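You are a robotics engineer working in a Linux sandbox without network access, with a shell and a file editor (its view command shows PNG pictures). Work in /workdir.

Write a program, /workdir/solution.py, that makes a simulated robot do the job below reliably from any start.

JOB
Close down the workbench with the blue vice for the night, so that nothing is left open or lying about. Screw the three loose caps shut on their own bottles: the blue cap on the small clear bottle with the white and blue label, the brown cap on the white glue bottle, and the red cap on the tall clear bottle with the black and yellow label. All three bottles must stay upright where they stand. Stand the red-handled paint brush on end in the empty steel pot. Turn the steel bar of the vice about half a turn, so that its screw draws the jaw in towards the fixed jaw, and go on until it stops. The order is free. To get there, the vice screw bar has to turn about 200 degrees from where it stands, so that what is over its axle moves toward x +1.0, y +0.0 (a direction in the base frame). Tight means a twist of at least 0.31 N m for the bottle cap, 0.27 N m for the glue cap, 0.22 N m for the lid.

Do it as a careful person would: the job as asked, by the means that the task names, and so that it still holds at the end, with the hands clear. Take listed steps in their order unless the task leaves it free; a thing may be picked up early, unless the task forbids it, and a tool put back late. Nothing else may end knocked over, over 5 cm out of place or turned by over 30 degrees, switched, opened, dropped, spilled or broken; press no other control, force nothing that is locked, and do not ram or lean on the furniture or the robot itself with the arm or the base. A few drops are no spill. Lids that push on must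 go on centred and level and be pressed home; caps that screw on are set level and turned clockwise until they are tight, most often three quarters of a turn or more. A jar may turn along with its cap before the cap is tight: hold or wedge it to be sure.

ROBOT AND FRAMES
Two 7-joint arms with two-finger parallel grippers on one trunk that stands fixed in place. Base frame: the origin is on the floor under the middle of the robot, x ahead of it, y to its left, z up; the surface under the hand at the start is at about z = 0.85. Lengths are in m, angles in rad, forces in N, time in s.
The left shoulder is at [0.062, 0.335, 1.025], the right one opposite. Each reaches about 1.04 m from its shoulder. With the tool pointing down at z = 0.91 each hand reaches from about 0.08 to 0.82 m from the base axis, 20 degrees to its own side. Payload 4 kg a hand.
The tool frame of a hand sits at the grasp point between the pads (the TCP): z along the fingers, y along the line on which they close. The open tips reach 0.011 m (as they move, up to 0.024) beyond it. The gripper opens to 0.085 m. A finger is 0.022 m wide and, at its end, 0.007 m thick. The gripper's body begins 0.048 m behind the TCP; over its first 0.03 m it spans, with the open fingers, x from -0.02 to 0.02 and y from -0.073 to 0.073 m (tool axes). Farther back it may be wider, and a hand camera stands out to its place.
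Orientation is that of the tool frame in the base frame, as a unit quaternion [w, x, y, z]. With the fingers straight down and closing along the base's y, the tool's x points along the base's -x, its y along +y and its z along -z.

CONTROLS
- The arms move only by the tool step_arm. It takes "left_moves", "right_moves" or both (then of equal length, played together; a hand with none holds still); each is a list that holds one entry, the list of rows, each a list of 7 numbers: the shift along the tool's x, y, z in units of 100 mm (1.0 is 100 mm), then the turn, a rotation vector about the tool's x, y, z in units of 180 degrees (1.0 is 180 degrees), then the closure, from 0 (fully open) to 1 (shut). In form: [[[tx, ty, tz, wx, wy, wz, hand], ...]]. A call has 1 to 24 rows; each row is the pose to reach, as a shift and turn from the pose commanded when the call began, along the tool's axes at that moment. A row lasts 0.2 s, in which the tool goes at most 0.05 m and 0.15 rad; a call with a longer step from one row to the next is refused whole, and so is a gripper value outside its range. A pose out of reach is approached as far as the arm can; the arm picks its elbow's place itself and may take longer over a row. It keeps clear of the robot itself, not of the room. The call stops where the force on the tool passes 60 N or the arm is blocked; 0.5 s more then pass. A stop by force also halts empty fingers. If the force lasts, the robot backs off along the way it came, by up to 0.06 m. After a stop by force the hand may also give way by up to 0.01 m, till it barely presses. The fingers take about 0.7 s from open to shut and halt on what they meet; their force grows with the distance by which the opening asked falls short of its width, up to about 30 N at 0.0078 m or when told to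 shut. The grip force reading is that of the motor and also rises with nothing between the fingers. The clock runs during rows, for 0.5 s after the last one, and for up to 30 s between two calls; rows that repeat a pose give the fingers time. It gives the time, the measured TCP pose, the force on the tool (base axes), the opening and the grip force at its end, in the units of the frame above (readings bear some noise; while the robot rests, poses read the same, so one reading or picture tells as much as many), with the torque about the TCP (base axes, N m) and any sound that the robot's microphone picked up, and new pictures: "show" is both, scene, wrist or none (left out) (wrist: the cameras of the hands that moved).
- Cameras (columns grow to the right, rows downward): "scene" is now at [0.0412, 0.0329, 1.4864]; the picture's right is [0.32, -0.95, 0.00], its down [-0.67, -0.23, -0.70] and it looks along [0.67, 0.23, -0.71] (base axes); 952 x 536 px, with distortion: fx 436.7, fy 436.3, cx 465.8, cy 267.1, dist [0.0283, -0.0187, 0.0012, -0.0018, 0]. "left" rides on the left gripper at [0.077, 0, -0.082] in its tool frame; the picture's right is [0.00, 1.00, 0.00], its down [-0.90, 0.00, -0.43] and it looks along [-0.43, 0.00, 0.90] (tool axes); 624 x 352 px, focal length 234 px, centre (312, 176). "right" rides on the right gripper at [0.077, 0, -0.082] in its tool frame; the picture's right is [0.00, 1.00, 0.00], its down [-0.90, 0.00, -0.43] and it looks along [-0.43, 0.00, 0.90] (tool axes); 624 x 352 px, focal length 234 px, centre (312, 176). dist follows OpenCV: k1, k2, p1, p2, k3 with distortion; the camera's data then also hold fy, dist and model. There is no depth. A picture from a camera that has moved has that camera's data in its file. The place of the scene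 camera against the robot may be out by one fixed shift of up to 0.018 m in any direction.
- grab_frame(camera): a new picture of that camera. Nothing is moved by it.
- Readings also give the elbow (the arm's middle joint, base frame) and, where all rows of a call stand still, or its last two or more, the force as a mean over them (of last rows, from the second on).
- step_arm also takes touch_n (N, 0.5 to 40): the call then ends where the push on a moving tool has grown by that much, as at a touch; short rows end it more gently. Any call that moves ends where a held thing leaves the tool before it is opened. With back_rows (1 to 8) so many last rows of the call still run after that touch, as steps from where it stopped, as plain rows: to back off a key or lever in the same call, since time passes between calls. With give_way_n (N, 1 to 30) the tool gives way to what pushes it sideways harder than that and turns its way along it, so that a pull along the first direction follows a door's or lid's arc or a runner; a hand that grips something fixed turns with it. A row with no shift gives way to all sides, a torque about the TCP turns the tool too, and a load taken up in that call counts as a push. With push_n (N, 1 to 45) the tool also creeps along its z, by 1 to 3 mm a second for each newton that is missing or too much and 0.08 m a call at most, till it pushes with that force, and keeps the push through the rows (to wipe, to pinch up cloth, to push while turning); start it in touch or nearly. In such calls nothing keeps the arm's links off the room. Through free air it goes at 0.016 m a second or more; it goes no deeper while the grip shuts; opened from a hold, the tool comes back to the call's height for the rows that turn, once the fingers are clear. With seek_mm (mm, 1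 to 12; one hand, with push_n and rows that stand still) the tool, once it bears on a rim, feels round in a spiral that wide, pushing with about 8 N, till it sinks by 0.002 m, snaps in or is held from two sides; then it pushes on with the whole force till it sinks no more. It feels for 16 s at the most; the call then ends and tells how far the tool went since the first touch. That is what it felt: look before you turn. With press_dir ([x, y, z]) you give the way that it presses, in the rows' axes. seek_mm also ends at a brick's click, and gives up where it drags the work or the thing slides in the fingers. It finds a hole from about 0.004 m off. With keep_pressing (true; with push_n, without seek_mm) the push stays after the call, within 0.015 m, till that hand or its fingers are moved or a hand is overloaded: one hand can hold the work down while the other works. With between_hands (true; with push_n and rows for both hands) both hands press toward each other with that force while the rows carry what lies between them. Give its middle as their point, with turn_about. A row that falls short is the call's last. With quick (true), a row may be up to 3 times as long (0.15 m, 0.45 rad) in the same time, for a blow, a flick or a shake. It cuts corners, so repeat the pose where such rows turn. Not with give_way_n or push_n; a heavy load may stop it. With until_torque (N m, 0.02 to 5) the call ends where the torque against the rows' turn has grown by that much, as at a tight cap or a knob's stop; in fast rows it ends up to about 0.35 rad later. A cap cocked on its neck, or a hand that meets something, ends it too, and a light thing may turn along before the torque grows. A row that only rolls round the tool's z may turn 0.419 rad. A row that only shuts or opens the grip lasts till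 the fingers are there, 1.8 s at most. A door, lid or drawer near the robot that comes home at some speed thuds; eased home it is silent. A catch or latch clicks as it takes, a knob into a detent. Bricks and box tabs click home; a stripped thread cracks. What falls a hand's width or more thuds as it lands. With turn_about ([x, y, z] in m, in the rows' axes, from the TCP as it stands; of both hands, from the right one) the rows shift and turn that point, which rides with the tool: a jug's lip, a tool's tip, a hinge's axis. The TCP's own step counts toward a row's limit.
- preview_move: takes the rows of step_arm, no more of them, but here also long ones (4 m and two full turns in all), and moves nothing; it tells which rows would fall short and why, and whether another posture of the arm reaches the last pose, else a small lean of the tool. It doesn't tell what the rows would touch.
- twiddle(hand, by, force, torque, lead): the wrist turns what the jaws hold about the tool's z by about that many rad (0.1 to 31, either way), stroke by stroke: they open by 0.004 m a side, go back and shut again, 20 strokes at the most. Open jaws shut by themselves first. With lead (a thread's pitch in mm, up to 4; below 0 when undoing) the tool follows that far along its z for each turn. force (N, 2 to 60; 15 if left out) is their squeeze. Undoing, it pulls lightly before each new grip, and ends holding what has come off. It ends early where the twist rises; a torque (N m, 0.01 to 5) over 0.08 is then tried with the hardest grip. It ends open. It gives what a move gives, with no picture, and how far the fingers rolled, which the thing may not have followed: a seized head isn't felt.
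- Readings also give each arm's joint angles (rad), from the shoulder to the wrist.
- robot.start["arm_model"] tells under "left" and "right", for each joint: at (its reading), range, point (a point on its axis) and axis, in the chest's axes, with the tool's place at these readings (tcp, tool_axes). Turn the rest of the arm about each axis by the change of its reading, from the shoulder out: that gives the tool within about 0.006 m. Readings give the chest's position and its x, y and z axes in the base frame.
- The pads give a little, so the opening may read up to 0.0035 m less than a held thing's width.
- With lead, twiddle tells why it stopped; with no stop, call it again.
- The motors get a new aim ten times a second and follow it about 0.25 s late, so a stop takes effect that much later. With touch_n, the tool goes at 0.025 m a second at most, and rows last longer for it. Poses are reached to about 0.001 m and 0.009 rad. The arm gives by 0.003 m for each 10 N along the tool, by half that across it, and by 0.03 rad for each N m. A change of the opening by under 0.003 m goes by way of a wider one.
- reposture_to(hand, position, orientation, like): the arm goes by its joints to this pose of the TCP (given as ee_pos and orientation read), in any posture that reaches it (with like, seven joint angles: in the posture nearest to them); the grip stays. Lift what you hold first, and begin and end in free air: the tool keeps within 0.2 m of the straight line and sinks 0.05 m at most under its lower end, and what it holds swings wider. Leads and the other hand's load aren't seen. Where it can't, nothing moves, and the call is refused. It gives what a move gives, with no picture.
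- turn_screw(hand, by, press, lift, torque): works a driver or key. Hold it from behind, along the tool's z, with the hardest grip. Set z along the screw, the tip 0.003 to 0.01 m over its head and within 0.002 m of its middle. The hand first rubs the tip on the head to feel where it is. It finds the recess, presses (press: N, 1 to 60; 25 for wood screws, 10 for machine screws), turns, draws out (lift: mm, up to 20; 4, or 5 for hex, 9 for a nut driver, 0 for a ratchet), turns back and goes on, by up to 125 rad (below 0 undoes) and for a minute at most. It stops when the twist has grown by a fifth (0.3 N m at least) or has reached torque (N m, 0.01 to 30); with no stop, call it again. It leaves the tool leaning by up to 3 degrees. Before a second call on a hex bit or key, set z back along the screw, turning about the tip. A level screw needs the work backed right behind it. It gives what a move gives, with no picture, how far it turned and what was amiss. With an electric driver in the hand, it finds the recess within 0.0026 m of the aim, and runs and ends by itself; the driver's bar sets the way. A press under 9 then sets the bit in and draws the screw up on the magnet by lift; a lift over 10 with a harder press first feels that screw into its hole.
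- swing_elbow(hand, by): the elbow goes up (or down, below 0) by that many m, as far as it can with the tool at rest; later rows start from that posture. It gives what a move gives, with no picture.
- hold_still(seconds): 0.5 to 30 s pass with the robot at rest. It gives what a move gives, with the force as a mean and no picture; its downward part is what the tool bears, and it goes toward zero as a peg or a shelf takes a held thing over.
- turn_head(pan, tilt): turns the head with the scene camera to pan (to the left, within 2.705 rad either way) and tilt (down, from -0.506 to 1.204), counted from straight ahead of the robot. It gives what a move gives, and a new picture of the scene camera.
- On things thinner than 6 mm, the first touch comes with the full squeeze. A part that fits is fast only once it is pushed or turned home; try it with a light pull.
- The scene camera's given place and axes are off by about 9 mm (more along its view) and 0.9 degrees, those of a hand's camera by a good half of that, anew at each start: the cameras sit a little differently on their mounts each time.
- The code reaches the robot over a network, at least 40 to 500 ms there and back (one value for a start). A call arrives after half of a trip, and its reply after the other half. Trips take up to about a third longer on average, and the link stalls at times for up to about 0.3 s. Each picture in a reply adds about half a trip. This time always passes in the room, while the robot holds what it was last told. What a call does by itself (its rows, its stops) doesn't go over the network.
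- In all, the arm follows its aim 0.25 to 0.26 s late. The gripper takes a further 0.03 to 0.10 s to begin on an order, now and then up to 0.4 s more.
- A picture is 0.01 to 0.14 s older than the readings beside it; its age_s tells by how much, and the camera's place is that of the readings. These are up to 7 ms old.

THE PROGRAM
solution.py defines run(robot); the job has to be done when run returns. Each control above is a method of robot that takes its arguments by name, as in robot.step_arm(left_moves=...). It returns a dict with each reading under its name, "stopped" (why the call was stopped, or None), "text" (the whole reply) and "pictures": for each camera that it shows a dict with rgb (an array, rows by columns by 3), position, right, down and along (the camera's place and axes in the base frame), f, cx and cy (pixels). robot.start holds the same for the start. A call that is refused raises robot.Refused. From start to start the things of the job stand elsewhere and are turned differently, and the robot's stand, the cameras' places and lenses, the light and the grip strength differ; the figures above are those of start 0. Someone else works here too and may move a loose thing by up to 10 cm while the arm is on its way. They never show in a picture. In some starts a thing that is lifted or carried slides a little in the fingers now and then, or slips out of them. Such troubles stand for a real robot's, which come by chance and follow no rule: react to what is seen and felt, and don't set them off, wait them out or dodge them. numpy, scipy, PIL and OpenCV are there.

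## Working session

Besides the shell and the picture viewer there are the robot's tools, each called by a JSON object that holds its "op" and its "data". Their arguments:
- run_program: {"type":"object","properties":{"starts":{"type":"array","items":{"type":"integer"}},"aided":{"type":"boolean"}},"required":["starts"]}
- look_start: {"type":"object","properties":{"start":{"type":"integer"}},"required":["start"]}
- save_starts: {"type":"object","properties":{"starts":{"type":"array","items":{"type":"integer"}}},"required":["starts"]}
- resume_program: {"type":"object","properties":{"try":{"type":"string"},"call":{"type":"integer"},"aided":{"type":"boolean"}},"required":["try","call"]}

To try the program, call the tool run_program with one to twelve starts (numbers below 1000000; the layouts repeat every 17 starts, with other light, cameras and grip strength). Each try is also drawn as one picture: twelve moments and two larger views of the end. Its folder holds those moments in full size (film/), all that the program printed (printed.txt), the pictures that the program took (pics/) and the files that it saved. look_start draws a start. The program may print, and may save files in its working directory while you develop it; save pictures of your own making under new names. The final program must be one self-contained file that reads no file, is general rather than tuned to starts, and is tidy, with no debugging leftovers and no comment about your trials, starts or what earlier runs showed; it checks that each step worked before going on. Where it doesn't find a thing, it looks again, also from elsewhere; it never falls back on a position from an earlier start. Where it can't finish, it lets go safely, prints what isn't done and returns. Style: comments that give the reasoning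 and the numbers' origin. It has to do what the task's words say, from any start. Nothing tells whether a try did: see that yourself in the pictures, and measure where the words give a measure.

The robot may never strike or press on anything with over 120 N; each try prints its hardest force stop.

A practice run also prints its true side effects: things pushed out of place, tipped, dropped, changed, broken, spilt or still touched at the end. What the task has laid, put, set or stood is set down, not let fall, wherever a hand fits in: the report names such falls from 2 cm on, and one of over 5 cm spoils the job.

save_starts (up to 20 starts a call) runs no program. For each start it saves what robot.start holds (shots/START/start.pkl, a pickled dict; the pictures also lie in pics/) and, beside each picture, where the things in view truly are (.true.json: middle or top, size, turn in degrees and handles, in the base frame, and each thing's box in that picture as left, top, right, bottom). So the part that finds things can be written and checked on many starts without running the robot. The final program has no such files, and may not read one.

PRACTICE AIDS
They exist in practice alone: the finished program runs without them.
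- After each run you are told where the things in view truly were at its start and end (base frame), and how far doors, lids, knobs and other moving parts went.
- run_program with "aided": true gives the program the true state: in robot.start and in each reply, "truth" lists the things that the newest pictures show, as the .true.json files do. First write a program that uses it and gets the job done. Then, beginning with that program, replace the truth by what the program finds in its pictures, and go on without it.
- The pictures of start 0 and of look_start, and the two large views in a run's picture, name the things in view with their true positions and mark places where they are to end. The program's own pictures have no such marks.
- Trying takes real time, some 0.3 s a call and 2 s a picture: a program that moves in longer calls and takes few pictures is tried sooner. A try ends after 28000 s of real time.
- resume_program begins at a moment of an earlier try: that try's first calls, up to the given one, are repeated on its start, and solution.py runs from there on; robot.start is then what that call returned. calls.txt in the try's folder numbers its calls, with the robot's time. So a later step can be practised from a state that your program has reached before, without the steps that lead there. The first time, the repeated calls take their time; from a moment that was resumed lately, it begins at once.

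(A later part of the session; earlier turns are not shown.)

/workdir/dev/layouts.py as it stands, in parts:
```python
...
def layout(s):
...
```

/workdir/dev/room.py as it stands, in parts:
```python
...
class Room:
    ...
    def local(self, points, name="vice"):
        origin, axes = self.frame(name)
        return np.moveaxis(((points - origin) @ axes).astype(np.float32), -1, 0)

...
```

```bash
cd /workdir; for f in base.py cam.py t_cal.py layouts.py t_plan.py t_dbg.py e3.py e4.py g4.py mont.py ls.py; do echo "#### $f"; cat dev/$f; done
```

```text
#### base.py
import numpy as np, json, pickle
from scipy.spatial.transform import Rotation as Rot
np.set_printoptions(precision=4,suppress=True,linewidth=160)
Z=np.array([0,0,1.])
def rv(v): return Rot.from_rotvec(v).as_matrix()
def qR(q): return Rot.from_quat([q[1],q[2],q[3],q[0]]).as_matrix()
def Rq(R):
    q=Rot.from_matrix(R).as_quat(); return [float(q[3]),float(q[0]),float(q[1]),float(q[2])]
DOWN=np.diag([-1.,1,-1])
def ori(yaw,lean=0.,roll=0.):
    # lean: 0 down, pi/2 horizontal pointing along yaw
    return rv(Z*yaw)@rv([0,-lean,0])@DOWN@rv([0,0,roll])
class Bot:
    def __init__(s,robot):
        s.r=robot; s.last=robot.start; s.truth={}
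        s.cmd={}; s.cl={}
        for h in('left','right'):
            s.cmd[h]=s.pose(h); s.cl[h]=0. if s.last[h+'_grip_force']<3 else 1.
        s.note(robot.start)
    def note(s,r):
        if 'left_ee_pos' in r: s.last=r
        t=r.get('truth')
        if t:
            for x in (t['things'] if isinstance(t,dict) else t): s.truth[x['name']]=x
        return r
    def pose(s,h): return np.array(s.last[h+'_ee_pos']),qR(s.last[h+'_orientation'])
    def sync(s,h): s.cmd[h]=s.pose(h)
    def say(s,h,tag=''):
        r=s.last
        print(tag,'t',r['time_s'],'p',r[h+'_ee_pos'],'F',r[h+'_ft_force'],'M',r[h+'_moment'],'w',r[h+'_grip_width'],r[h+'_grip_force'],'q',r[h+'_joint angles'],'stop:',r['stopped'],flush=True)
    def rows(s,h,poses,cl):
        p0,R0=s.cmd[h]
        return [[*map(float,R0.T@(p-p0)*10),*map(float,Rot.from_matrix(R0.T@R).as_rotvec()/np.pi),float(cl)] for p,R in poses]
    def play(s,h,poses,cl=None,**kw):
        if cl is not None: s.cl[h]=cl
        for i in range(0,len(poses),24):
            ch=poses[i:i+24]
            k=dict(kw)
            if i+24<len(poses): k.pop('show',None)
            r=s.note(s.r.step_arm(**{h+'_moves':[s.rows(h,ch,s.cl[h])]},**k))
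            s.cmd[h]=ch[-1]
            if r['stopped'] or 'push_n' in kw or 'give_way_n' in kw: s.sync(h)
            if r['stopped']: break
        return r
    def line(s,a,b,dp=.045,da=.14):
        w=Rot.from_matrix(b[1]@a[1].T).as_rotvec()
        n=int(max(1,np.ceil(np.linalg.norm(b[0]-a[0])/dp),np.ceil(np.linalg.norm(w)/da)))
        return [(a[0]+(b[0]-a[0])*k/n,rv(w*k/n)@a[1]) for k in range(1,n+1)]
    def go(s,h,p,R=None,cl=None,dp=.045,da=.14,**kw):
        R=s.cmd[h][1] if R is None else R
        return s.play(h,s.line(s.cmd[h],(np.array(p,float),R),dp,da),cl,**kw)
    def by(s,h,d,**kw): return s.go(h,s.cmd[h][0]+np.array(d),**kw)
    def grip(s,h,cl,**kw): return s.play(h,[s.cmd[h]],cl,**kw)
    def arc(s,h,c,axis,ang,da=.14):
        p,R=s.cmd[h]; n=int(np.ceil(abs(ang)/da)); c=np.array(c)
        return [(c+rv(np.array(axis)*ang*k/n)@(p-c),rv(np.array(axis)*ang*k/n)@R) for k in range(1,n+1)]
    def show(s,*names):
        for n in names:
            t=s.truth.get(n)
            print('   T',{k:v for k,v in t.items() if k not in('box','size')} if t else n+' none')
#### cam.py
import cv2
from scipy.optimize import least_squares
from room import *


class View:
    """One picture, with the camera's place corrected by its mount error."""

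    def __init__(self, camera, picture, mounts, hidden=None):
        self.camera, self.mounts = camera, mounts
        self.rgb = np.ascontiguousarray(picture["rgb"])
        self.given = np.array(picture["position"], float)
        axes = np.column_stack([picture["right"], picture["down"], picture["along"]])
        self.given_axes = Rotation.from_matrix(axes).as_matrix()
        self.focal = np.array([picture["f"], picture.get("fy", picture["f"])], float)
        # The centre is given from the picture's corner; array indices count from a pixel's middle.
        self.centre = np.array([picture["cx"], picture["cy"]], float) - 0.5
        self.dist = np.array(picture.get("dist", np.zeros(5)), float)
        self.hidden = np.zeros(self.rgb.shape[:2], bool) if hidden is None else hidden

    def place(self, mount=None):
        mount = self.mounts[self.camera] if mount is None else mount
        return self.given + self.given_axes @ mount[:3], self.given_axes @ turn(mount[3:])

    def project(self, points):
        """Pixels of base-frame points; those behind or far beside the view land outside."""
        origin, axes = self.place()
        local = (np.asarray(points) - origin) @ axes
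        xy = local[..., :2] / np.maximum(local[..., 2:], 1e-3)
        r2 = (xy ** 2).sum(-1, keepdims=True)
        if self.dist.any():
            k1, k2, p1, p2, k3 = self.dist
            x, y = xy[..., :1], xy[..., 1:]
            skew = np.concatenate([2 * p1 * x * y + p2 * (r2 + 2 * x * x),
                                   p1 * (r2 + 2 * y * y) + 2 * p2 * x * y], -1)
            xy = xy * (1 + r2 * (k1 + r2 * (k2 + r2 * k3))) + skew
        return np.where((local[..., 2:] > 0.01) & (r2 < 2.6), xy * self.focal + self.centre, -99.0)

    def slopes(self, pixels):
        """Ray directions of pixels in the camera's own axes."""
        xy = (np.asarray(pixels, float) - self.centre) / self.focal
        if self.dist.any():
            xy = cv2.undistortPoints(xy.reshape(-1, 1, 2), np.eye(3), self.dist).reshape(xy.shape)
        return np.concatenate([xy, np.ones_like(xy[..., :1])], -1)

    def ground(self, slopes, z, mount=None):
        origin, axes = self.place(mount)
        rays = slopes @ axes.T
        return origin + rays * ((z - origin[2]) / np.minimum(rays[..., 2:], -1e-3))


def sample(image, pixels):
    """Bilinear lookup at any array of pixels; zero outside the picture."""
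    flat = pixels.reshape(-1, 2).astype(np.float32)
    padded = np.concatenate([flat, np.zeros((-len(flat) % 512, 2), np.float32)]).reshape(-1, 512, 2)
    out = cv2.remap(image, padded, None, cv2.INTER_LINEAR)
    return out.reshape((-1,) + image.shape[2:])[:len(flat)].reshape(pixels.shape[:-1] + image.shape[2:])
#### t_cal.py
import sys,pickle,time,itertools
sys.path.insert(0,'/workdir/dev')
from cam import *
np.set_printoptions(precision=4,suppress=True,linewidth=160)
st,log=pickle.load(open('/workdir/runs/004_start0/log.pkl','rb'))
mounts={c:np.zeros(6) for c in('left','right','scene')}
V=[View(l['cam'],l['pic'],mounts) for l in log]
def grain(v,z,step=.0015):
    xs=np.arange(.15,1.25,step); ys=np.arange(-.45,.7,step)
    P=np.stack([*np.meshgrid(xs,ys,indexing='ij'),np.full((len(xs),len(ys)),z)],-1)
    uv=v.project(P)
    L=np.log(v.rgb.astype(np.float32)+8)
    Ls=cv2.GaussianBlur(L,(0,0),1.5)
    rg=Ls[...,0]-Ls[...,1]; gb=Ls[...,1]-Ls[...,2]
    wood=(rg>.17)&(rg<.42)&(gb>.24)&(gb<.6)&(Ls[...,1]>4)
    wood=cv2.morphologyEx(wood.astype(np.uint8),cv2.MORPH_CLOSE,np.ones((3,3)))
    g=sample(L.mean(-1),uv); m=sample(wood.astype(np.float32),uv)>.99
    o=v.place()[0]; d=np.linalg.norm(P-o,axis=-1)
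    m&=d*d/(o[2]-z)/v.focal[0]<.004
    m=cv2.erode(m.astype(np.uint8),np.ones((5,5))).astype(np.float32)
    bl=lambda s:cv2.GaussianBlur(g*m,(0,0),s)/np.maximum(cv2.GaussianBlur(m,(0,0),s),1e-3)
    return (bl(1.)-bl(4.))*m,m,P
def cal(V,z=.85):
  for rnd,srch in enumerate((20,5,3)):
    G=[grain(v,z) for v in V]
    if rnd==2:
        cv2.imwrite('/workdir/dev/v.jpg',np.hstack([np.clip(128+g[0][::-1,::-1]*2500,0,255) for g in G[:3]]).astype(np.uint8))
    P=G[0][2]; H=20; M=[]
    for i,j in itertools.combinations(range(len(V)),2):
        both=cv2.blur(G[i][1]*G[j][1],(2*H+1,2*H+1)); a=[];b=[]
        for r in range(H+srch,P.shape[0]-H-srch-1,30):
            for c in range(H+srch,P.shape[1]-H-srch-1,30):
                if both[r,c]<.8: continue
                s=cv2.matchTemplate(G[j][0][r-H-srch:r+H+srch+1,c-H-srch:c+H+srch+1],G[i][0][r-H:r+H+1,c-H:c+H+1],cv2.TM_CCOEFF_NORMED)
                u,w=np.unravel_index(s.argmax(),s.shape)
                if s[u,w]<.55 or min(u,w)==0 or max(u,w)==2*srch: continue
                n=s[u-1:u+2,w-1:w+2]
                gr=np.array([n[2,1]-n[0,1],n[1,2]-n[1,0]])/2
                x=(n[2,2]+n[0,0]-n[0,2]-n[2,0])/4
                Hs=np.array([[n[2,1]+n[0,1]-2*n[1,1],x],[x,n[1,2]+n[1,0]-2*n[1,1]]])
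                if np.linalg.eigvalsh(Hs)[1]>-.01: continue
                d=np.array([u,w])-srch-np.linalg.solve(Hs,gr)
                a.append(P[r,c]); b.append(P[r,c]+[d[0]*.0015,d[1]*.0015,0])
        if a: M.append((i,j,V[i].slopes(V[i].project(np.array(a))),V[j].slopes(V[j].project(np.array(b)))))
    cams=list(mounts)
    def res(x):
        m={c:x[6*k:6*k+6] for k,c in enumerate(cams)}
        out=[(V[i].ground(a,x[-1],m[V[i].camera])-V[j].ground(b,x[-1],m[V[j].camera]))[:,:2].ravel()*1000 for i,j,a,b in M]
        return np.concatenate(out+[x[:-1]/np.tile([.01]*3+[.02]*3,3),[(x[-1]-.85)/.005]])
    x=np.concatenate([mounts[c] for c in cams]+[[z]])
    if rnd==0: x=least_squares(res,x,loss='soft_l1',f_scale=1.,x_scale=.01).x
    s=least_squares(res,x,loss='cauchy',f_scale=.5,x_scale=.01); x=s.x
    for k,c in enumerate(cams): mounts[c]=x[6*k:6*k+6]
    z=x[-1]
    print(rnd,sum(len(m[2]) for m in M),np.median(abs(s.fun)),z,mounts)
  return z
if __name__=='__main__':
  for sel in ([3,4,5,6,19,20,21,22,0],[3,4,5,6,7,9,10,11,12,13,14,15,19,20,21,22,0],[7,9,10,11,12,13,14,15],[3,4,5,19,20,21]):
    for c in mounts: mounts[c]=np.zeros(6)
    t=time.time(); cal([V[i] for i in sel]); print(time.time()-t)
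#### layouts.py
import sys,json,pickle
sys.path.insert(0,'/workdir/dev')
from cam import *
np.set_printoptions(precision=3,suppress=True,linewidth=160)
NAMES={'alcohol bottle':'small bottle','round glue bottle':'glue bottle','sugar soap bottle':'tall bottle','brush pot':'pot','glue cap':'brown cap','bottle cap':'blue cap','lid':'red cap','wood stain tin':'tin','spray can':'spray can'}
def fill(room,things):
    for t in things:
        n=t['name']
        if n=='lid' and t['size'][0]>.05: continue
        if n in NAMES: room.at[NAMES[n]]=np.array(t['centre'][:2])
        if n=='paint brush': room.at['brush']=np.array([*t['centre'][:2],np.radians(t['yaw'])])
        if n=='vice screw bar': room.at['vice']=np.array([*t['centre'][:2],np.arctan2(t['axis'][0],-t['axis'][1])])
def layout(s):
    d=pickle.load(open(f'/workdir/shots/{s}/start.pkl','rb')); room=Room()
    for c in ['scene','left','right']: fill(room,json.load(open(f'/workdir/shots/{s}/pics/000_{c}.true.json'))['things'])
    o,A=room.frame('vice')
    room.at.setdefault('tin',(o+A@[.07,.574,0])[:2]); room.at.setdefault('spray can',(o+A@[.37,.594,0])[:2])
    if 'brown cap' not in room.at:
        v=View('scene',d['pictures']['scene'],{'scene':np.zeros(6)})
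        px={3:(406,294),5:(486,276),11:(497,247)}[s]; p=v.ground(v.slopes(np.array(px,float)),.86)
        room.at['brown cap']=np.array([p[0],o[1]+.269])
    room.at.setdefault('blue cap',room.at['brown cap']+.09*A[:2,0]); room.at.setdefault('red cap',room.at['brown cap']+.18*A[:2,0])
    return d,room
class FakeArm:
    def __init__(s,d,h): s.side=h; s.chain=Chain(d['arm_model'][h],np.array(d['chest position']),d['chest axes']); s.q=np.array(d[h+'_joint angles'])
#### t_plan.py
from layouts import *
from plan import *
import time
def desc(b):
    if b is None: return 'NONE'
    dg=lambda a:int(round(np.degrees(wrap(a))))
    return f"sc {b.score:.1f} turn {b.turner.side} yaw {dg(b.turn.yaw)} lean {dg(b.turn.lean)} roll {dg(b.turn.roll)} sw {b.turn.swivel} stroke {dg(b.stroke)} gap {b.gap*1000:.0f} | hold yaw {dg(b.hold.yaw)} lean {dg(b.hold.lean)} roll {dg(b.hold.roll)} h {b.hold.height} in {b.hold.inset} sw {b.hold.swivel} gap {b.hold.gap*1000:.0f}"
if __name__=='__main__':
  for s in map(int,sys.argv[1:]):
    d,room=layout(s); arms=[FakeArm(d,h) for h in('left','right')]
    for n in BOTTLES:
        t=time.time(); b=plan_bottle(arms,room,n,True); print(s,n[:5],desc(b),f'{time.time()-t:.1f}s',flush=True)
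        if b is None or b.stroke<.4: print('     nofetch',desc(plan_bottle(arms,room,n,False)))
#### t_dbg.py
from t_plan import *
import plan
d,room=layout(15); arms=[FakeArm(d,h) for h in('left','right')]
b=BOTTLES['tall bottle']
for holds in ((0.07,.1,.13),(.145,),(.17,),(.19,)):
    BOTTLES['tall bottle']=b._replace(holds=holds)
    for a in arms:
        o=hold_options(a,room,'tall bottle'); print(holds,a.side,len(o),sorted({(int(np.degrees(wrap(y))),int(round(np.degrees(l))),int(r),int(g*1000)) for y,l,r,g in zip(o.yaw,o.lean,o.roll,o.gap)},key=lambda t:-t[3])[:5])
    print(desc(plan_bottle(arms,room,'tall bottle',True))); print(desc(plan_bottle(arms,room,'tall bottle',False)))
for a in arms:
    o=turn_options(a,room,'tall bottle',np.radians([0,15,30,45,55,65,78,90])); print(a.side,len(o),sorted({(int(np.degrees(wrap(y))),int(round(np.degrees(l))),int(r),int((g>.004).sum())) for y,l,r,g in zip(o.yaw,o.lean,o.roll,o.gaps)},key=lambda t:-t[3])[:8])
d,room=layout(16); arms=[FakeArm(d,h) for h in('left','right')]
for a in arms:
    o=pick_options(a,room,'red cap',np.radians([0,15,30,45,55,65])); print(a.side,len(o),sorted({(int(np.degrees(wrap(y))),int(round(np.degrees(l))),int(r),int(g*1000)) for y,l,r,g in zip(o.yaw,o.lean,o.roll,o.gap)},key=lambda t:-t[3])[:12])
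    o=turn_options(a,room,'tall bottle',np.radians([0,15,30,45,55,65,78,90])); print(a.side,len(o),sorted({(int(round(np.degrees(l))),int(r)) for y,l,r,g in zip(o.yaw,o.lean,o.roll,o.gaps)}))
#### e3.py
def run(robot):
    import time
    b=Bot(robot); st=robot.start
    ch={h:Chain(st['arm_model'][h],np.array(st['chest position']),st['chest axes']) for h in('left','right')}
    log=[]
    def rep(h,p,R,sw=0.):
        q,ok=ch[h].inverse(np.array(p),R,sw)
        t0=b.last['time_s']; w=time.time()
        try:
            r=b.note(robot.reposture_to(hand=h,position=list(map(float,p)),orientation=Rq(R),like=list(map(float,q))))
        except robot.Refused as e:
            print('REFUSED',p,ok,q,e); return
        b.sync(h)
        print(h,p,ok,q,'\n   got',np.array(r[h+'_joint angles'])-q,'dt',round(r['time_s']-t0,1),'real',round(time.time()-w,1),[l for l in r['text'].split('\n') if not l.startswith(('left_','right_','chest','head','time','right joints','left joints'))])
    def shot(*cams):
        for c in cams:
            w=time.time()
            r=b.note(robot.grab_frame(camera=c)); print('   shot',len(log),c,round(time.time()-w,1),r['pictures'][c]['position'],list(r) if not log else '')
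            log.append(dict(cam=c,pic=r['pictures'][c],last={k:v for k,v in b.last.items() if k!='pictures'}))
    d=np.radians
    rep('left',[.3,.3,1.45],attitude(0,d(70)))
    rep('right',[.3,-.35,1.45],attitude(0,d(70)))
    b.note(robot.turn_head(pan=.15,tilt=.8)); shot('scene')
    b.note(robot.turn_head(pan=.6,tilt=.3)); shot('scene')
    b.note(robot.turn_head(pan=-.7,tilt=.6)); shot('scene')
    b.note(robot.turn_head(pan=.15,tilt=.7))
    for p,R in (([.45,-.1,1.2],attitude(0,d(25))),([.75,0,1.2],attitude(.3,d(45))),([.55,.1,1.2],attitude(1.2,d(45))),([.5,-.05,1.2],attitude(-1.2,0)),
                ([.38,-.2,1.05],attitude(1.57,d(25))),([.38,-.3,.96],attitude(1.57,d(70))),([.4,-.2,1.1],attitude(.5,d(40))),([.55,-.1,1.05],attitude(0,0)),
                ([.55,.2,1.0],attitude(1.,d(70))),([.6,.1,1.1],attitude(1.,d(70))),([.78,.18,1.05],attitude(.6,d(85))),([.6,0,1.1],attitude(.6,d(70))),([.38,-.02,1.05],attitude(1.9,d(50))),([.4,-.1,1.3],attitude(1.57,d(85)))):
        rep('right',p,R); shot('right')
    shot('scene')
    rep('right',[.4,-.1,1.3],attitude(1.57,d(90),1.57)); shot('scene')
    rep('right',[.3,-.35,1.45],attitude(0,d(70)))
    for p,R in (([.45,.25,1.2],attitude(0,d(25))),([.75,.25,1.22],attitude(-.2,d(45))),([.55,.1,1.2],attitude(-1.,d(45))),([.5,.2,1.2],attitude(1.2,0))):
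        rep('left',p,R); shot('left')
    pickle.dump((st,log),open('log.pkl','wb'))
#### e4.py
def run(robot):
    b=Bot(robot); h='right'
    b.play(h,[b.cmd[h]]*3,show='wrist'); b.show('glue cap','round glue bottle'); b.say(h)
    for off in ((.006,0),(0,.0045),(.0035,0),(0,-.0025),(-.0015,0)):
        bot=np.array(b.truth['round glue bottle']['centre'])
        b.go(h,[bot[0]+off[0],bot[1]+off[1],1.008]); b.play(h,[b.cmd[h]]*2)
        b.go(h,[bot[0]+off[0],bot[1]+off[1],.988],dp=.002,touch_n=4,show='wrist'); b.say(h,str(off)); b.show('glue cap','round glue bottle')
        b.play(h,[b.cmd[h]]*8,push_n=6,show='wrist'); b.say(h,'push'); b.show('glue cap','round glue bottle')
        r=b.go(h,[*b.cmd[h][0][:2],1.008],dp=.004,show='wrist'); b.say(h,'up'); b.show('glue cap','round glue bottle')
        if b.truth['round glue bottle']['centre'][2]>.917: break
#### g4.py
import sys,pickle
sys.path.insert(0,'/workdir/dev')
from cam import *
np.set_printoptions(precision=4,suppress=True,linewidth=160)
st,log=pickle.load(open('/workdir/runs/004_start0/log.pkl','rb'))
mounts={'left': np.array([ 0.0033, -0.0015,  0.0192,  0.0006,  0.005 , -0.0099]), 'right': np.array([ 0.0005, -0.0035, -0.0058, -0.0097, -0.0018, -0.0011]), 'scene': np.array([-0.0038, -0.0064,  0.0218,  0.0057, -0.0055,  0.0097])}
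V=[View(l['cam'],l['pic'],mounts) for l in log]
def plane(v,o,eu,ev,ur,vr,s=.0005,grid=.01,lab=2):
    us=np.arange(ur[0],ur[1],s); vs=np.arange(vr[1],vr[0],-s)
    P=np.array(o)+us[None,:,None]*np.array(eu)+vs[:,None,None]*np.array(ev)
    return deco(sample(v.rgb,v.project(P)),ur,vr,s,grid,lab)
def deco(im,ur,vr,s,grid,lab):
    im=np.ascontiguousarray((255*(im/255.)**.75).astype(np.uint8))
    for k in range(int(np.ceil(ur[0]/grid)),int(ur[1]/grid)+1):
        for l in range(int(np.ceil(vr[0]/grid)),int(vr[1]/grid)+1):
            x=int(round((k*grid-ur[0])/s)); y=int(round((vr[1]-l*grid)/s))
            cv2.circle(im,(x,y),1,(0,255,0) if k else (0,255,255),-1)
            if k==int(np.ceil(ur[0]/grid)) and l%lab==0: cv2.putText(im,str(round(l*grid*1000)),(0,y+3),0,.35,(255,255,255))
            if l==int(np.ceil(vr[0]/grid)) and k%lab==0: cv2.putText(im,str(round(k*grid*1000)),(x-8,im.shape[0]-2),0,.35,(255,255,255))
    return im
def side(v,xy,r,h,s=.0004):
    c=np.array([*xy,.85]); d=v.place()[0]-c; d[2]=0; d=unit(d); e=np.cross(Z,d)
    a=plane(v,c,e,Z,(-r-.02,r+.02),(-.02,h),s)
    b=plane(v,c+d*r,e,Z,(-.03,.03),(-.02,h),s)
    return np.hstack([a,b])
def save(ims,axis=1):
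    if axis==1:
        H=max(i.shape[0] for i in ims); o=np.hstack([np.pad(i,((H-i.shape[0],0),(0,4),(0,0))) for i in ims])
    else:
        W=max(i.shape[1] for i in ims); o=np.vstack([np.pad(i,((0,4),(0,W-i.shape[1]),(0,0))) for i in ims])
    cv2.imwrite('/workdir/dev/v.jpg',o[...,::-1],[1,93])
def tri(*obs):
    A=np.zeros((3,3));b=np.zeros(3)
    for k,uv in obs:
        o,R=V[k].place(); d=unit(R@V[k].slopes(np.array(uv,float))); M=np.eye(3)-np.outer(d,d); A+=M; b+=M@o
    return np.linalg.solve(A,b)
#### mont.py
import sys
from PIL import Image, ImageDraw
def mont(files,out,cols=2,scale=1.0):
    ims=[Image.open(f).convert('RGB') for f in files]
    w=int(max(i.width for i in ims)*scale); h=int(max(i.height for i in ims)*scale)
    M=Image.new('RGB',(w*cols,h*((len(ims)+cols-1)//cols)))
    for k,(i,f) in enumerate(zip(ims,files)):
        i=i.resize((int(i.width*scale),int(i.height*scale)),Image.LANCZOS)
        ImageDraw.Draw(i).text((3,3),f[-22:],fill=(0,255,0))
        M.paste(i,((k%cols)*w,(k//cols)*h))
    M.save(out,quality=92)
if __name__=='__main__':
    mont(sys.argv[3:],'/workdir/dev/v.jpg',int(sys.argv[1]),float(sys.argv[2]))
#### ls.py
import json,pickle,glob,sys
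import numpy as np
for s in range(17):
    d=pickle.load(open(f'shots/{s}/start.pkl','rb'))
    T={}
    for c in ['scene','left','right']:
        for t in json.load(open(f'shots/{s}/pics/000_{c}.true.json'))['things']:
            T[t['name']]=t
    print('---',s,d['left_ee_pos'],d['right_ee_pos'],d['head pan, tilt'],d['chest position'])
    for n in sorted(T):
        t=T[n]
        print('   ',n,t['centre'],t.get('size',''),t.get('yaw',''),t.get('now',''),t.get('axis',''),t.get('pivot',''))
```

View /workdir/start0/pics/000_scene.png

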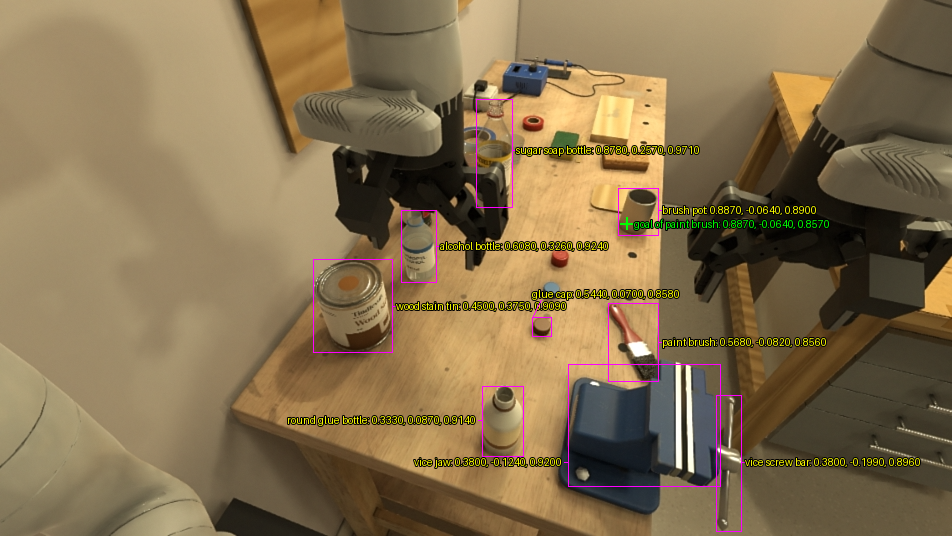

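```bash
cd /workdir/dev; cat > t_lay.py <<'E'
from layouts import *
for s in range(17):
    d,room=layout(s)
    print(s,'vice',room.at['vice'],' '.join(f"{n[:5]}({room.at[n][0]:.2f},{room.at[n][1]:.2f})" for n in ['tall bottle','small bottle','glue bottle','pot','brown cap']),'brush',room.at['brush'], 'uv',room.local(np.append(room.at['brush'][:2],0))[:2])
d,room=layout(0)
print({k:v for k,v in d.items() if k not in('pictures','arm_model','text')})
print(d['text'])
print(d['arm_model']['left']['range'])
E
python3 t_lay.py; cat ../shots/0/pics/000_scene.true.json | head -c 3000; ls ../runs/005_start0; cat ../runs/005_start0/calls.txt | tail -20
```

```text
0 vice [ 0.38  -0.199  0.   ] tall (0.88,0.26) small(0.61,0.33) glue (0.33,0.09) pot(0.89,-0.06) brown(0.54,0.07) brush [ 0.568 -0.082 -2.618] uv [0.188 0.117]
1 vice [ 0.38  -0.149  0.   ] tall (0.82,0.32) small(0.60,0.33) glue (0.65,0.24) pot(0.96,0.28) brown(0.59,0.12) brush [ 0.634  0.029 -2.653] uv [0.254 0.178]
2 vice [ 0.38  -0.149  0.   ] tall (0.74,0.25) small(0.50,0.25) glue (0.27,0.29) pot(0.84,0.20) brown(0.41,0.12) brush [ 0.571  0.011 -2.67 ] uv [0.191 0.16 ]
3 vice [ 0.38  -0.149  0.   ] tall (0.95,0.20) small(0.64,0.36) glue (0.37,0.23) pot(0.82,0.04) brown(0.61,0.12) brush [ 0.539  0.022 -2.513] uv [0.159 0.171]
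4 vice [ 0.38  -0.149  0.   ] tall (0.80,0.34) small(0.65,0.46) glue (0.33,0.17) pot(0.71,0.21) brown(0.56,0.12) brush [ 0.861  0.14  -3.002] uv [0.481 0.289]
5 vice [ 0.43  -0.099  0.   ] tall (0.85,0.31) small(0.70,0.42) glue (0.56,0.35) pot(0.72,0.01) brown(0.57,0.17) brush [0.566 0.116 0.122] uv [0.136 0.215]
6 vice [ 0.38  -0.098  0.   ] tall (0.71,0.33) small(0.57,0.32) glue (0.42,0.24) pot(0.89,0.26) brown(0.42,0.17) brush [ 0.554  0.031 -2.81 ] uv [0.174 0.129]
7 vice [ 0.38  -0.149  0.   ] tall (0.63,0.43) small(0.51,0.21) glue (0.33,0.42) pot(0.69,0.01) brown(0.41,0.12) brush [ 0.564 -0.009 -2.339] uv [0.184 0.14 ]
8 vice [ 0.305 -0.091 -0.785] tall (0.90,0.15) small(0.76,-0.16) glue (0.41,0.16) pot(0.96,-0.14) brown(0.56,0.04) brush [ 0.519 -0.113 -1.92 ] uv [0.167 0.136]
9 vice [ 0.38  -0.199  0.   ] tall (0.71,0.14) small(0.65,0.30) glue (0.45,0.16) pot(0.79,-0.09) brown(0.38,0.07) brush [ 0.595 -0.066 -1.396] uv [0.215 0.133]
10 vice [ 0.38  -0.099  0.   ] tall (0.60,0.52) small(0.63,0.36) glue (0.34,0.49) pot(0.87,0.36) brown(0.51,0.21) brush [ 0.801  0.178 -0.663] uv [0.421 0.277]
11 vice [ 0.43  -0.149  0.   ] tall (0.81,0.34) small(0.60,0.28) glue (0.47,0.17) pot(0.82,0.20) brown(0.57,0.12) brush [ 0.589  0.03  -0.227] uv [0.159 0.179]
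12 vice [ 0.38  -0.149  0.   ] tall (0.80,0.28) small(0.60,0.38) glue (0.40,0.27) pot(0.74,-0.01) brown(0.40,0.12) brush [ 0.634 -0.009 -1.745] uv [0.254 0.14 ]
13 vice [ 0.38  -0.099  0.   ] tall (0.82,0.32) small(0.61,0.37) glue (0.28,0.27) pot(0.62,0.02) brown(0.39,0.17) brush [0.501 0.044 1.606] uv [0.121 0.143]
14 vice [ 0.38  -0.149  0.   ] tall (0.91,0.21) small(0.70,0.23) glue (0.68,0.34) pot(0.90,0.10) brown(0.61,0.12) brush [ 0.67  -0.004  2.147] uv [0.29  0.145]
15 vice [ 0.38  -0.149  0.   ] tall (0.65,0.47) small(0.61,0.34) glue (0.31,0.18) pot(0.92,0.20) brown(0.46,0.12) brush [0.523 0.016 2.147] uv [0.143 0.165]
16 vice [ 0.38  -0.199  0.   ] tall (0.86,0.09) small(0.66,0.20) glue (0.50,0.10) pot(0.72,0.00) brown(0.60,0.07) brush [ 0.81  -0.065  1.745] uv [0.43  0.134]
{'stopped': None, 'time_s': 0.0, 'left_ee_pos': [0.3329, 0.175, 1.204], 'left_orientation': [0.0, 0.0, 1.0, 0.0], 'left_ft_force': [-0.6, -0.4, -1.3], 'left_moment': [-0.02, 0.01, 0.03], 'left_grip_width': 0.0852, 'left_grip_force': 0.0, 'left_joint angles': [0.482, 0.017, -0.031, 1.335, 0.0, 1.789, 2.628], 'left_elbow': [0.0668, 0.3297, 1.4445], 'right_ee_pos': [0.3584, -0.1146, 1.2039], 'right_orientation': [0.0, 0.0, 1.0, 0.0], 'right_ft_force': [-0.7, -0.1, -0.1], 'right_moment': [0.02, -0.03, 0.0], 'right_grip_width': 0.0853, 'right_grip_force': 0.0, 'right_joint angles': [0.602, 0.148, -0.026, 1.189, 0.003, 1.803, 2.515], 'right_elbow': [0.1152, -0.297, 1.4399], 'chest position': [0.0001, -0.0001, 1.025], 'chest axes': [[1.0, -0.0002, 0.0], [0.0002, 1.0, 0.0], [0.0, 0.0, 1.0]], 'head pan, tilt': [0.326, 0.792]}
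time_s: 0.0
left_ee_pos: [0.3329, 0.175, 1.204]
left_orientation: [0.0, 0.0, 1.0, 0.0]
left_ft_force: [-0.6, -0.4, -1.3]
left_moment: [-0.02, 0.01, 0.03]
left_grip_width: 0.0852
left_grip_force: 0.0
left_joint angles: [0.482, 0.017, -0.031, 1.335, 0.0, 1.789, 2.628]
left_elbow: [0.0668, 0.3297, 1.4445]
right_ee_pos: [0.3584, -0.1146, 1.2039]
right_orientation: [0.0, 0.0, 1.0, 0.0]
right_ft_force: [-0.7, -0.1, -0.1]
right_moment: [0.02, -0.03, 0.0]
right_grip_width: 0.0853
right_grip_force: 0.0
right_joint angles: [0.602, 0.148, -0.026, 1.189, 0.003, 1.803, 2.515]
right_elbow: [0.1152, -0.297, 1.4399]
chest position: [0.0001, -0.0001, 1.025]
chest axes: [[1.0, -0.0002, 0.0], [0.0002, 1.0, 0.0], [0.0, 0.0, 1.0]]
head pan, tilt: [0.326, 0.792]
[[-3.05433, 3.05433], [-2.19911, 2.19911], [-3.05433, 3.05433], [0.03491, 2.53073], [-3.05433, 3.05433], [-2.04204, 2.04204], [-3.05433, 3.05433]]
{"time_s": 0.0, "things": [{"name": "alcohol bottle", "centre": [0.608, 0.326, 0.924], "size": [0.058, 0.058, 0.148], "yaw": -96.0, "tilt": 0, "foot_top_z": [0.85, 0.998], "box": [401, 210, 436, 282]}, {"name": "round glue bottle", "centre": [0.333, 0.087, 0.914], "size": [0.052, 0.052, 0.128], "yaw": 128.0, "tilt": 0, "foot_top_z": [0.85, 0.978], "box": [482, 386, 523, 456]}, {"name": "sugar soap bottle", "centre": [0.878, 0.257, 0.971], "size": [0.076, 0.076, 0.243], "yaw": -116.0, "tilt": 0, "foot_top_z": [0.85, 1.093], "box": [476, 99, 512, 207]}, {"name": "paint brush", "centre": [0.568, -0.082, 0.856], "size": [0.154, 0.036, 0.012], "yaw": -150.0, "tilt": 0, "foot_top_z": [0.85, 0.862], "handles": [[0.607, -0.06, 0.855]], "box": [608, 303, 658, 381]}, {"name": "brush pot", "centre": [0.887, -0.064, 0.89], "size": [0.06, 0.06, 0.08], "yaw": 179.0, "tilt": 0, "foot_top_z": [0.85, 0.93],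 "box": [618, 188, 658, 235]}, {"name": "vice screw bar", "centre": [0.38, -0.199, 0.896], "handles": [[0.38, -0.2, 0.896]], "moves": "turns", "axis": [0.0, -1.0, 0.0], "pivot": [0.38, -0.182, 0.896], "now": 200.0, "shut_open": [0.0, 200.0], "box": [716, 395, 741, 531]}, {"name": "vice jaw", "centre": [0.38, -0.124, 0.92], "moves": "slides", "axis": [0.0, -1.0, 0.0], "now": 0.0033, "shut_open": [0.0, 0.08], "box": [568, 364, 720, 486]}, {"name": "wood stain tin", "centre": [0.45, 0.375, 0.909], "size": [0.108, 0.108, 0.118], "yaw": -10.0, "tilt": 0, "foot_top_z": [0.85, 0.968], "box": [313, 259, 392, 352]}, {"name": "glue cap", "centre": [0.544, 0.07, 0.858], "size": [0.03, 0.03, 0.016], "yaw": -90.0, "tilt": 0, "foot_top_z": [0.85, 0.866], "box": [532, 317, 551, 336]}]}calls.txt
film
film.png
pics
printed.txt
solution.py
13 21.5 s step_arm
14 22.6 s step_arm
15 24.0 s step_arm
16 26.4 s step_arm
17 27.6 s step_arm
18 28.6 s step_arm
19 29.6 s step_arm
20 31.1 s step_arm
21 33.5 s step_arm
22 34.7 s step_arm
23 35.6 s step_arm
24 36.7 s step_arm
25 38.1 s step_arm
26 40.5 s step_arm
27 41.7 s step_arm
28 42.6 s step_arm
29 43.7 s step_arm
30 46.0 s step_arm
31 48.4 s step_arm
32 50.1 s step_arm
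```

```bash
cd /workdir; cat runs/005_start0/printed.txt | cut -c1-330 | tail -22; grep -h -o "stop:.*" runs/*/printed.txt | sort | uniq -c; cat runs/002_start0/printed.txt | cut -c1-250 | tail -30
```

```text
   T {'name': 'round glue bottle', 'centre': [0.333, 0.087, 0.914], 'yaw': 128.0, 'tilt': 0, 'foot_top_z': [0.85, 0.978]}
up t 34.7 p [0.3372, 0.086, 1.0035] F [0.1, 0.6, -0.2] M [-0.02, 0.0, 0.01] w 0.0294 29.7 q [0.925, 0.49, -0.093, 1.351, 0.045, 1.304, 2.124] stop: None
   T {'name': 'glue cap', 'centre': [0.337, 0.086, 0.987], 'yaw': -90.0, 'tilt': 0, 'foot_top_z': [0.979, 0.995]}
   T {'name': 'round glue bottle', 'centre': [0.333, 0.087, 0.914], 'yaw': 128.0, 'tilt': 0, 'foot_top_z': [0.85, 0.978]}
(0, -0.0025) t 38.1 p [0.333, 0.0848, 1.003] F [-0.2, -0.5, 0.7] M [-0.03, -0.02, 0.03] w 0.0294 29.7 q [0.927, 0.483, -0.096, 1.363, 0.045, 1.295, 2.117] stop: stopped in row 3 (right hand): the force on the tool changed by as much as was asked; the commanded pose now lies on the row's line, as far along as the tool got
   T {'name': 'glue cap', 'centre': [0.333, 0.085, 0.986], 'yaw': -90.0, 'tilt': 0, 'foot_top_z': [0.978, 0.994]}
   T {'name': 'round glue bottle', 'centre': [0.333, 0.087, 0.914], 'yaw': 128.0, 'tilt': 0, 'foot_top_z': [0.85, 0.978]}
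push t 40.5 p [0.3331, 0.0852, 1.0029] F [0.0, -0.7, 6.4] M [0.08, 0.05, 0.01] w 0.0294 30.0 q [0.925, 0.482, -0.098, 1.37, 0.045, 1.288, 2.117] stop: None
   T {'name': 'glue cap', 'centre': [0.333, 0.086, 0.986], 'yaw': -90.0, 'tilt': 0, 'foot_top_z': [0.978, 0.994]}
   T {'name': 'round glue bottle', 'centre': [0.333, 0.088, 0.914], 'yaw': 128.0, 'tilt': 0, 'foot_top_z': [0.85, 0.978]}
up t 41.7 p [0.3343, 0.0854, 1.0053] F [0.1, 0.0, 0.1] M [-0.03, -0.02, 0.02] w 0.0294 29.6 q [0.925, 0.485, -0.098, 1.354, 0.047, 1.304, 2.117] stop: None
   T {'name': 'glue cap', 'centre': [0.334, 0.086, 0.988], 'yaw': -90.0, 'tilt': 0, 'foot_top_z': [0.98, 0.996]}
   T {'name': 'round glue bottle', 'centre': [0.333, 0.087, 0.914], 'yaw': 128.0, 'tilt': 0, 'foot_top_z': [0.85, 0.978]}
(-0.0015, 0) t 46.0 p [0.3316, 0.0868, 0.9934] F [-0.2, 0.0, -0.9] M [0.0, 0.04, -0.02] w 0.0294 29.9 q [0.927, 0.494, -0.103, 1.381, 0.051, 1.271, 2.108] stop: stopped in row 8 (right hand): the force on the tool changed by as much as was asked; the commanded pose now lies on the row's line, as far along as the tool got
   T {'name': 'glue cap', 'centre': [0.332, 0.087, 0.977], 'yaw': -90.0, 'tilt': 0, 'foot_top_z': [0.968, 0.985]}
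   T {'name': 'round glue bottle', 'centre': [0.332, 0.087, 0.914], 'yaw': 128.0, 'tilt': 0, 'foot_top_z': [0.85, 0.978]}
push t 48.4 p [0.3317, 0.0871, 0.9933] F [-1.1, -1.8, 6.9] M [-0.1, 0.08, 0.02] w 0.0294 29.7 q [0.927, 0.494, -0.103, 1.381, 0.052, 1.271, 2.108] stop: None
   T {'name': 'glue cap', 'centre': [0.332, 0.087, 0.976], 'yaw': -90.0, 'tilt': 0, 'foot_top_z': [0.968, 0.984]}
   T {'name': 'round glue bottle', 'centre': [0.332, 0.087, 0.914], 'yaw': 128.0, 'tilt': 0, 'foot_top_z': [0.85, 0.978]}
up t 50.1 p [0.3315, 0.087, 1.0047] F [-0.8, 0.2, -0.6] M [-0.01, -0.02, 0.0] w 0.0294 29.6 q [0.925, 0.485, -0.106, 1.356, 0.052, 1.302, 2.108] stop: None
   T {'name': 'glue cap', 'centre': [0.332, 0.087, 0.988], 'yaw': -90.0, 'tilt': 0, 'foot_top_z': [0.98, 0.996]}
   T {'name': 'round glue bottle', 'centre': [0.332, 0.087, 0.925], 'yaw': 128.0, 'tilt': 0, 'foot_top_z': [0.861, 0.989]}
     29 stop: None
      1 stop: stopped in row 10 (right hand): the force on the tool changed by as much as was asked; the commanded pose now lies on the row's line, as far along as the tool got
      2 stop: stopped in row 2 (right hand): the torque grew by the amount asked; the commanded pose is now the measured one
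      1 stop: stopped in row 3 (right hand): the force on the tool changed by as much as was asked; the commanded pose now lies on the row's line, as far along as the tool got
      2 stop: stopped in row 4 (right hand): the force on the tool changed by as much as was asked; the commanded pose now lies on the row's line, as far along as the tool got
      1 stop: stopped in row 7 (right hand): the force on the tool changed by as much as was asked; the commanded pose now lies on the row's line, as far along as the tool got
      1 stop: stopped in row 8 (right hand): the force on the tool changed by as much as was asked; the commanded pose now lies on the row's line, as far along as the tool got
   T {'name': 'round glue bottle', 'centre': [0.332, 0.087, 0.914], 'yaw': -132.0, 'tilt': 0, 'foot_top_z': [0.85, 0.978]}
turn t 27.8 p [0.3327, 0.0875, 0.9909] F [-1.3, -1.6, 19.5] M [-0.18, -0.15, 0.0] w 0.0296 29.5 q [0.4, 0.782, -1.19, 1.351, 0.709, 1.473, -0.555] stop: None
   T {'name': 'glue cap', 'centre': [0.333, 0.087, 0.974], 'yaw': 147.0, 'tilt': 0, 'foot_top_z': [0.966, 0.982]}
   T {'name': 'round glue bottle', 'centre': [0.332, 0.087, 0.914], 'yaw': -133.0, 'tilt': 0, 'foot_top_z': [0.85, 0.978]}
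turn t 30.1 p [0.3332, 0.0884, 0.9905] F [1.7, -0.3, 21.0] M [-0.24, -0.09, 0.05] w 0.0296 29.4 q [0.489, 0.651, -0.908, 1.37, 0.511, 1.353, -1.407] stop: None
   T {'name': 'glue cap', 'centre': [0.333, 0.088, 0.974], 'yaw': 90.0, 'tilt': 0, 'foot_top_z': [0.965, 0.982]}
   T {'name': 'round glue bottle', 'centre': [0.334, 0.089, 0.914], 'yaw': -165.0, 'tilt': 0, 'foot_top_z': [0.85, 0.978]}
time_s: 30.1
left_ee_pos: [0.3318, 0.3271, 1.2517]
left_orientation: [0.0, 0.0, 1.0, 0.0]
left_ft_force: [0.5, -0.7, 0.4]
left_moment: [0.0, -0.01, 0.02]
left_grip_width: 0.0852
left_grip_force: 0.0
left_joint angles: [0.808, -0.089, 0.702, 1.258, 0.061, 1.951, 3.056]
left_elbow: [0.0412, 0.3601, 1.4443]
right_ee_pos: [0.3332, 0.0884, 0.9905]
right_orientation: [-0.004, 1.0, -0.004, 0.002]
right_ft_force: [1.7, -0.3, 21.0]
right_moment: [-0.24, -0.09, 0.05]
right_grip_width: 0.0296
right_grip_force: 29.4
right_joint angles: [0.489, 0.651, -0.908, 1.37, 0.511, 1.353, -1.407]
right_elbow: [0.2859, -0.2164, 1.3636]
right joints allow a turn about the tool's z of: [1.92, -4.887]
chest position: [-0.0, -0.0001, 1.025]
chest axes: [[1.0, 0.0, 0.0002], [0.0, 1.0, 0.0001], [-0.0002, -0.0001, 1.0]]
head pan, tilt: [0.326, 0.792]
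   T {'name': 'glue cap', 'centre': [0.333, 0.088, 0.974], 'yaw': 90.0, 'tilt': 0, 'foot_top_z': [0.966, 0.982]}
   T {'name': 'round glue bottle', 'centre': [0.333, 0.088, 0.914], 'yaw': -165.0, 'tilt': 0, 'foot_top_z': [0.85, 0.978]}
```

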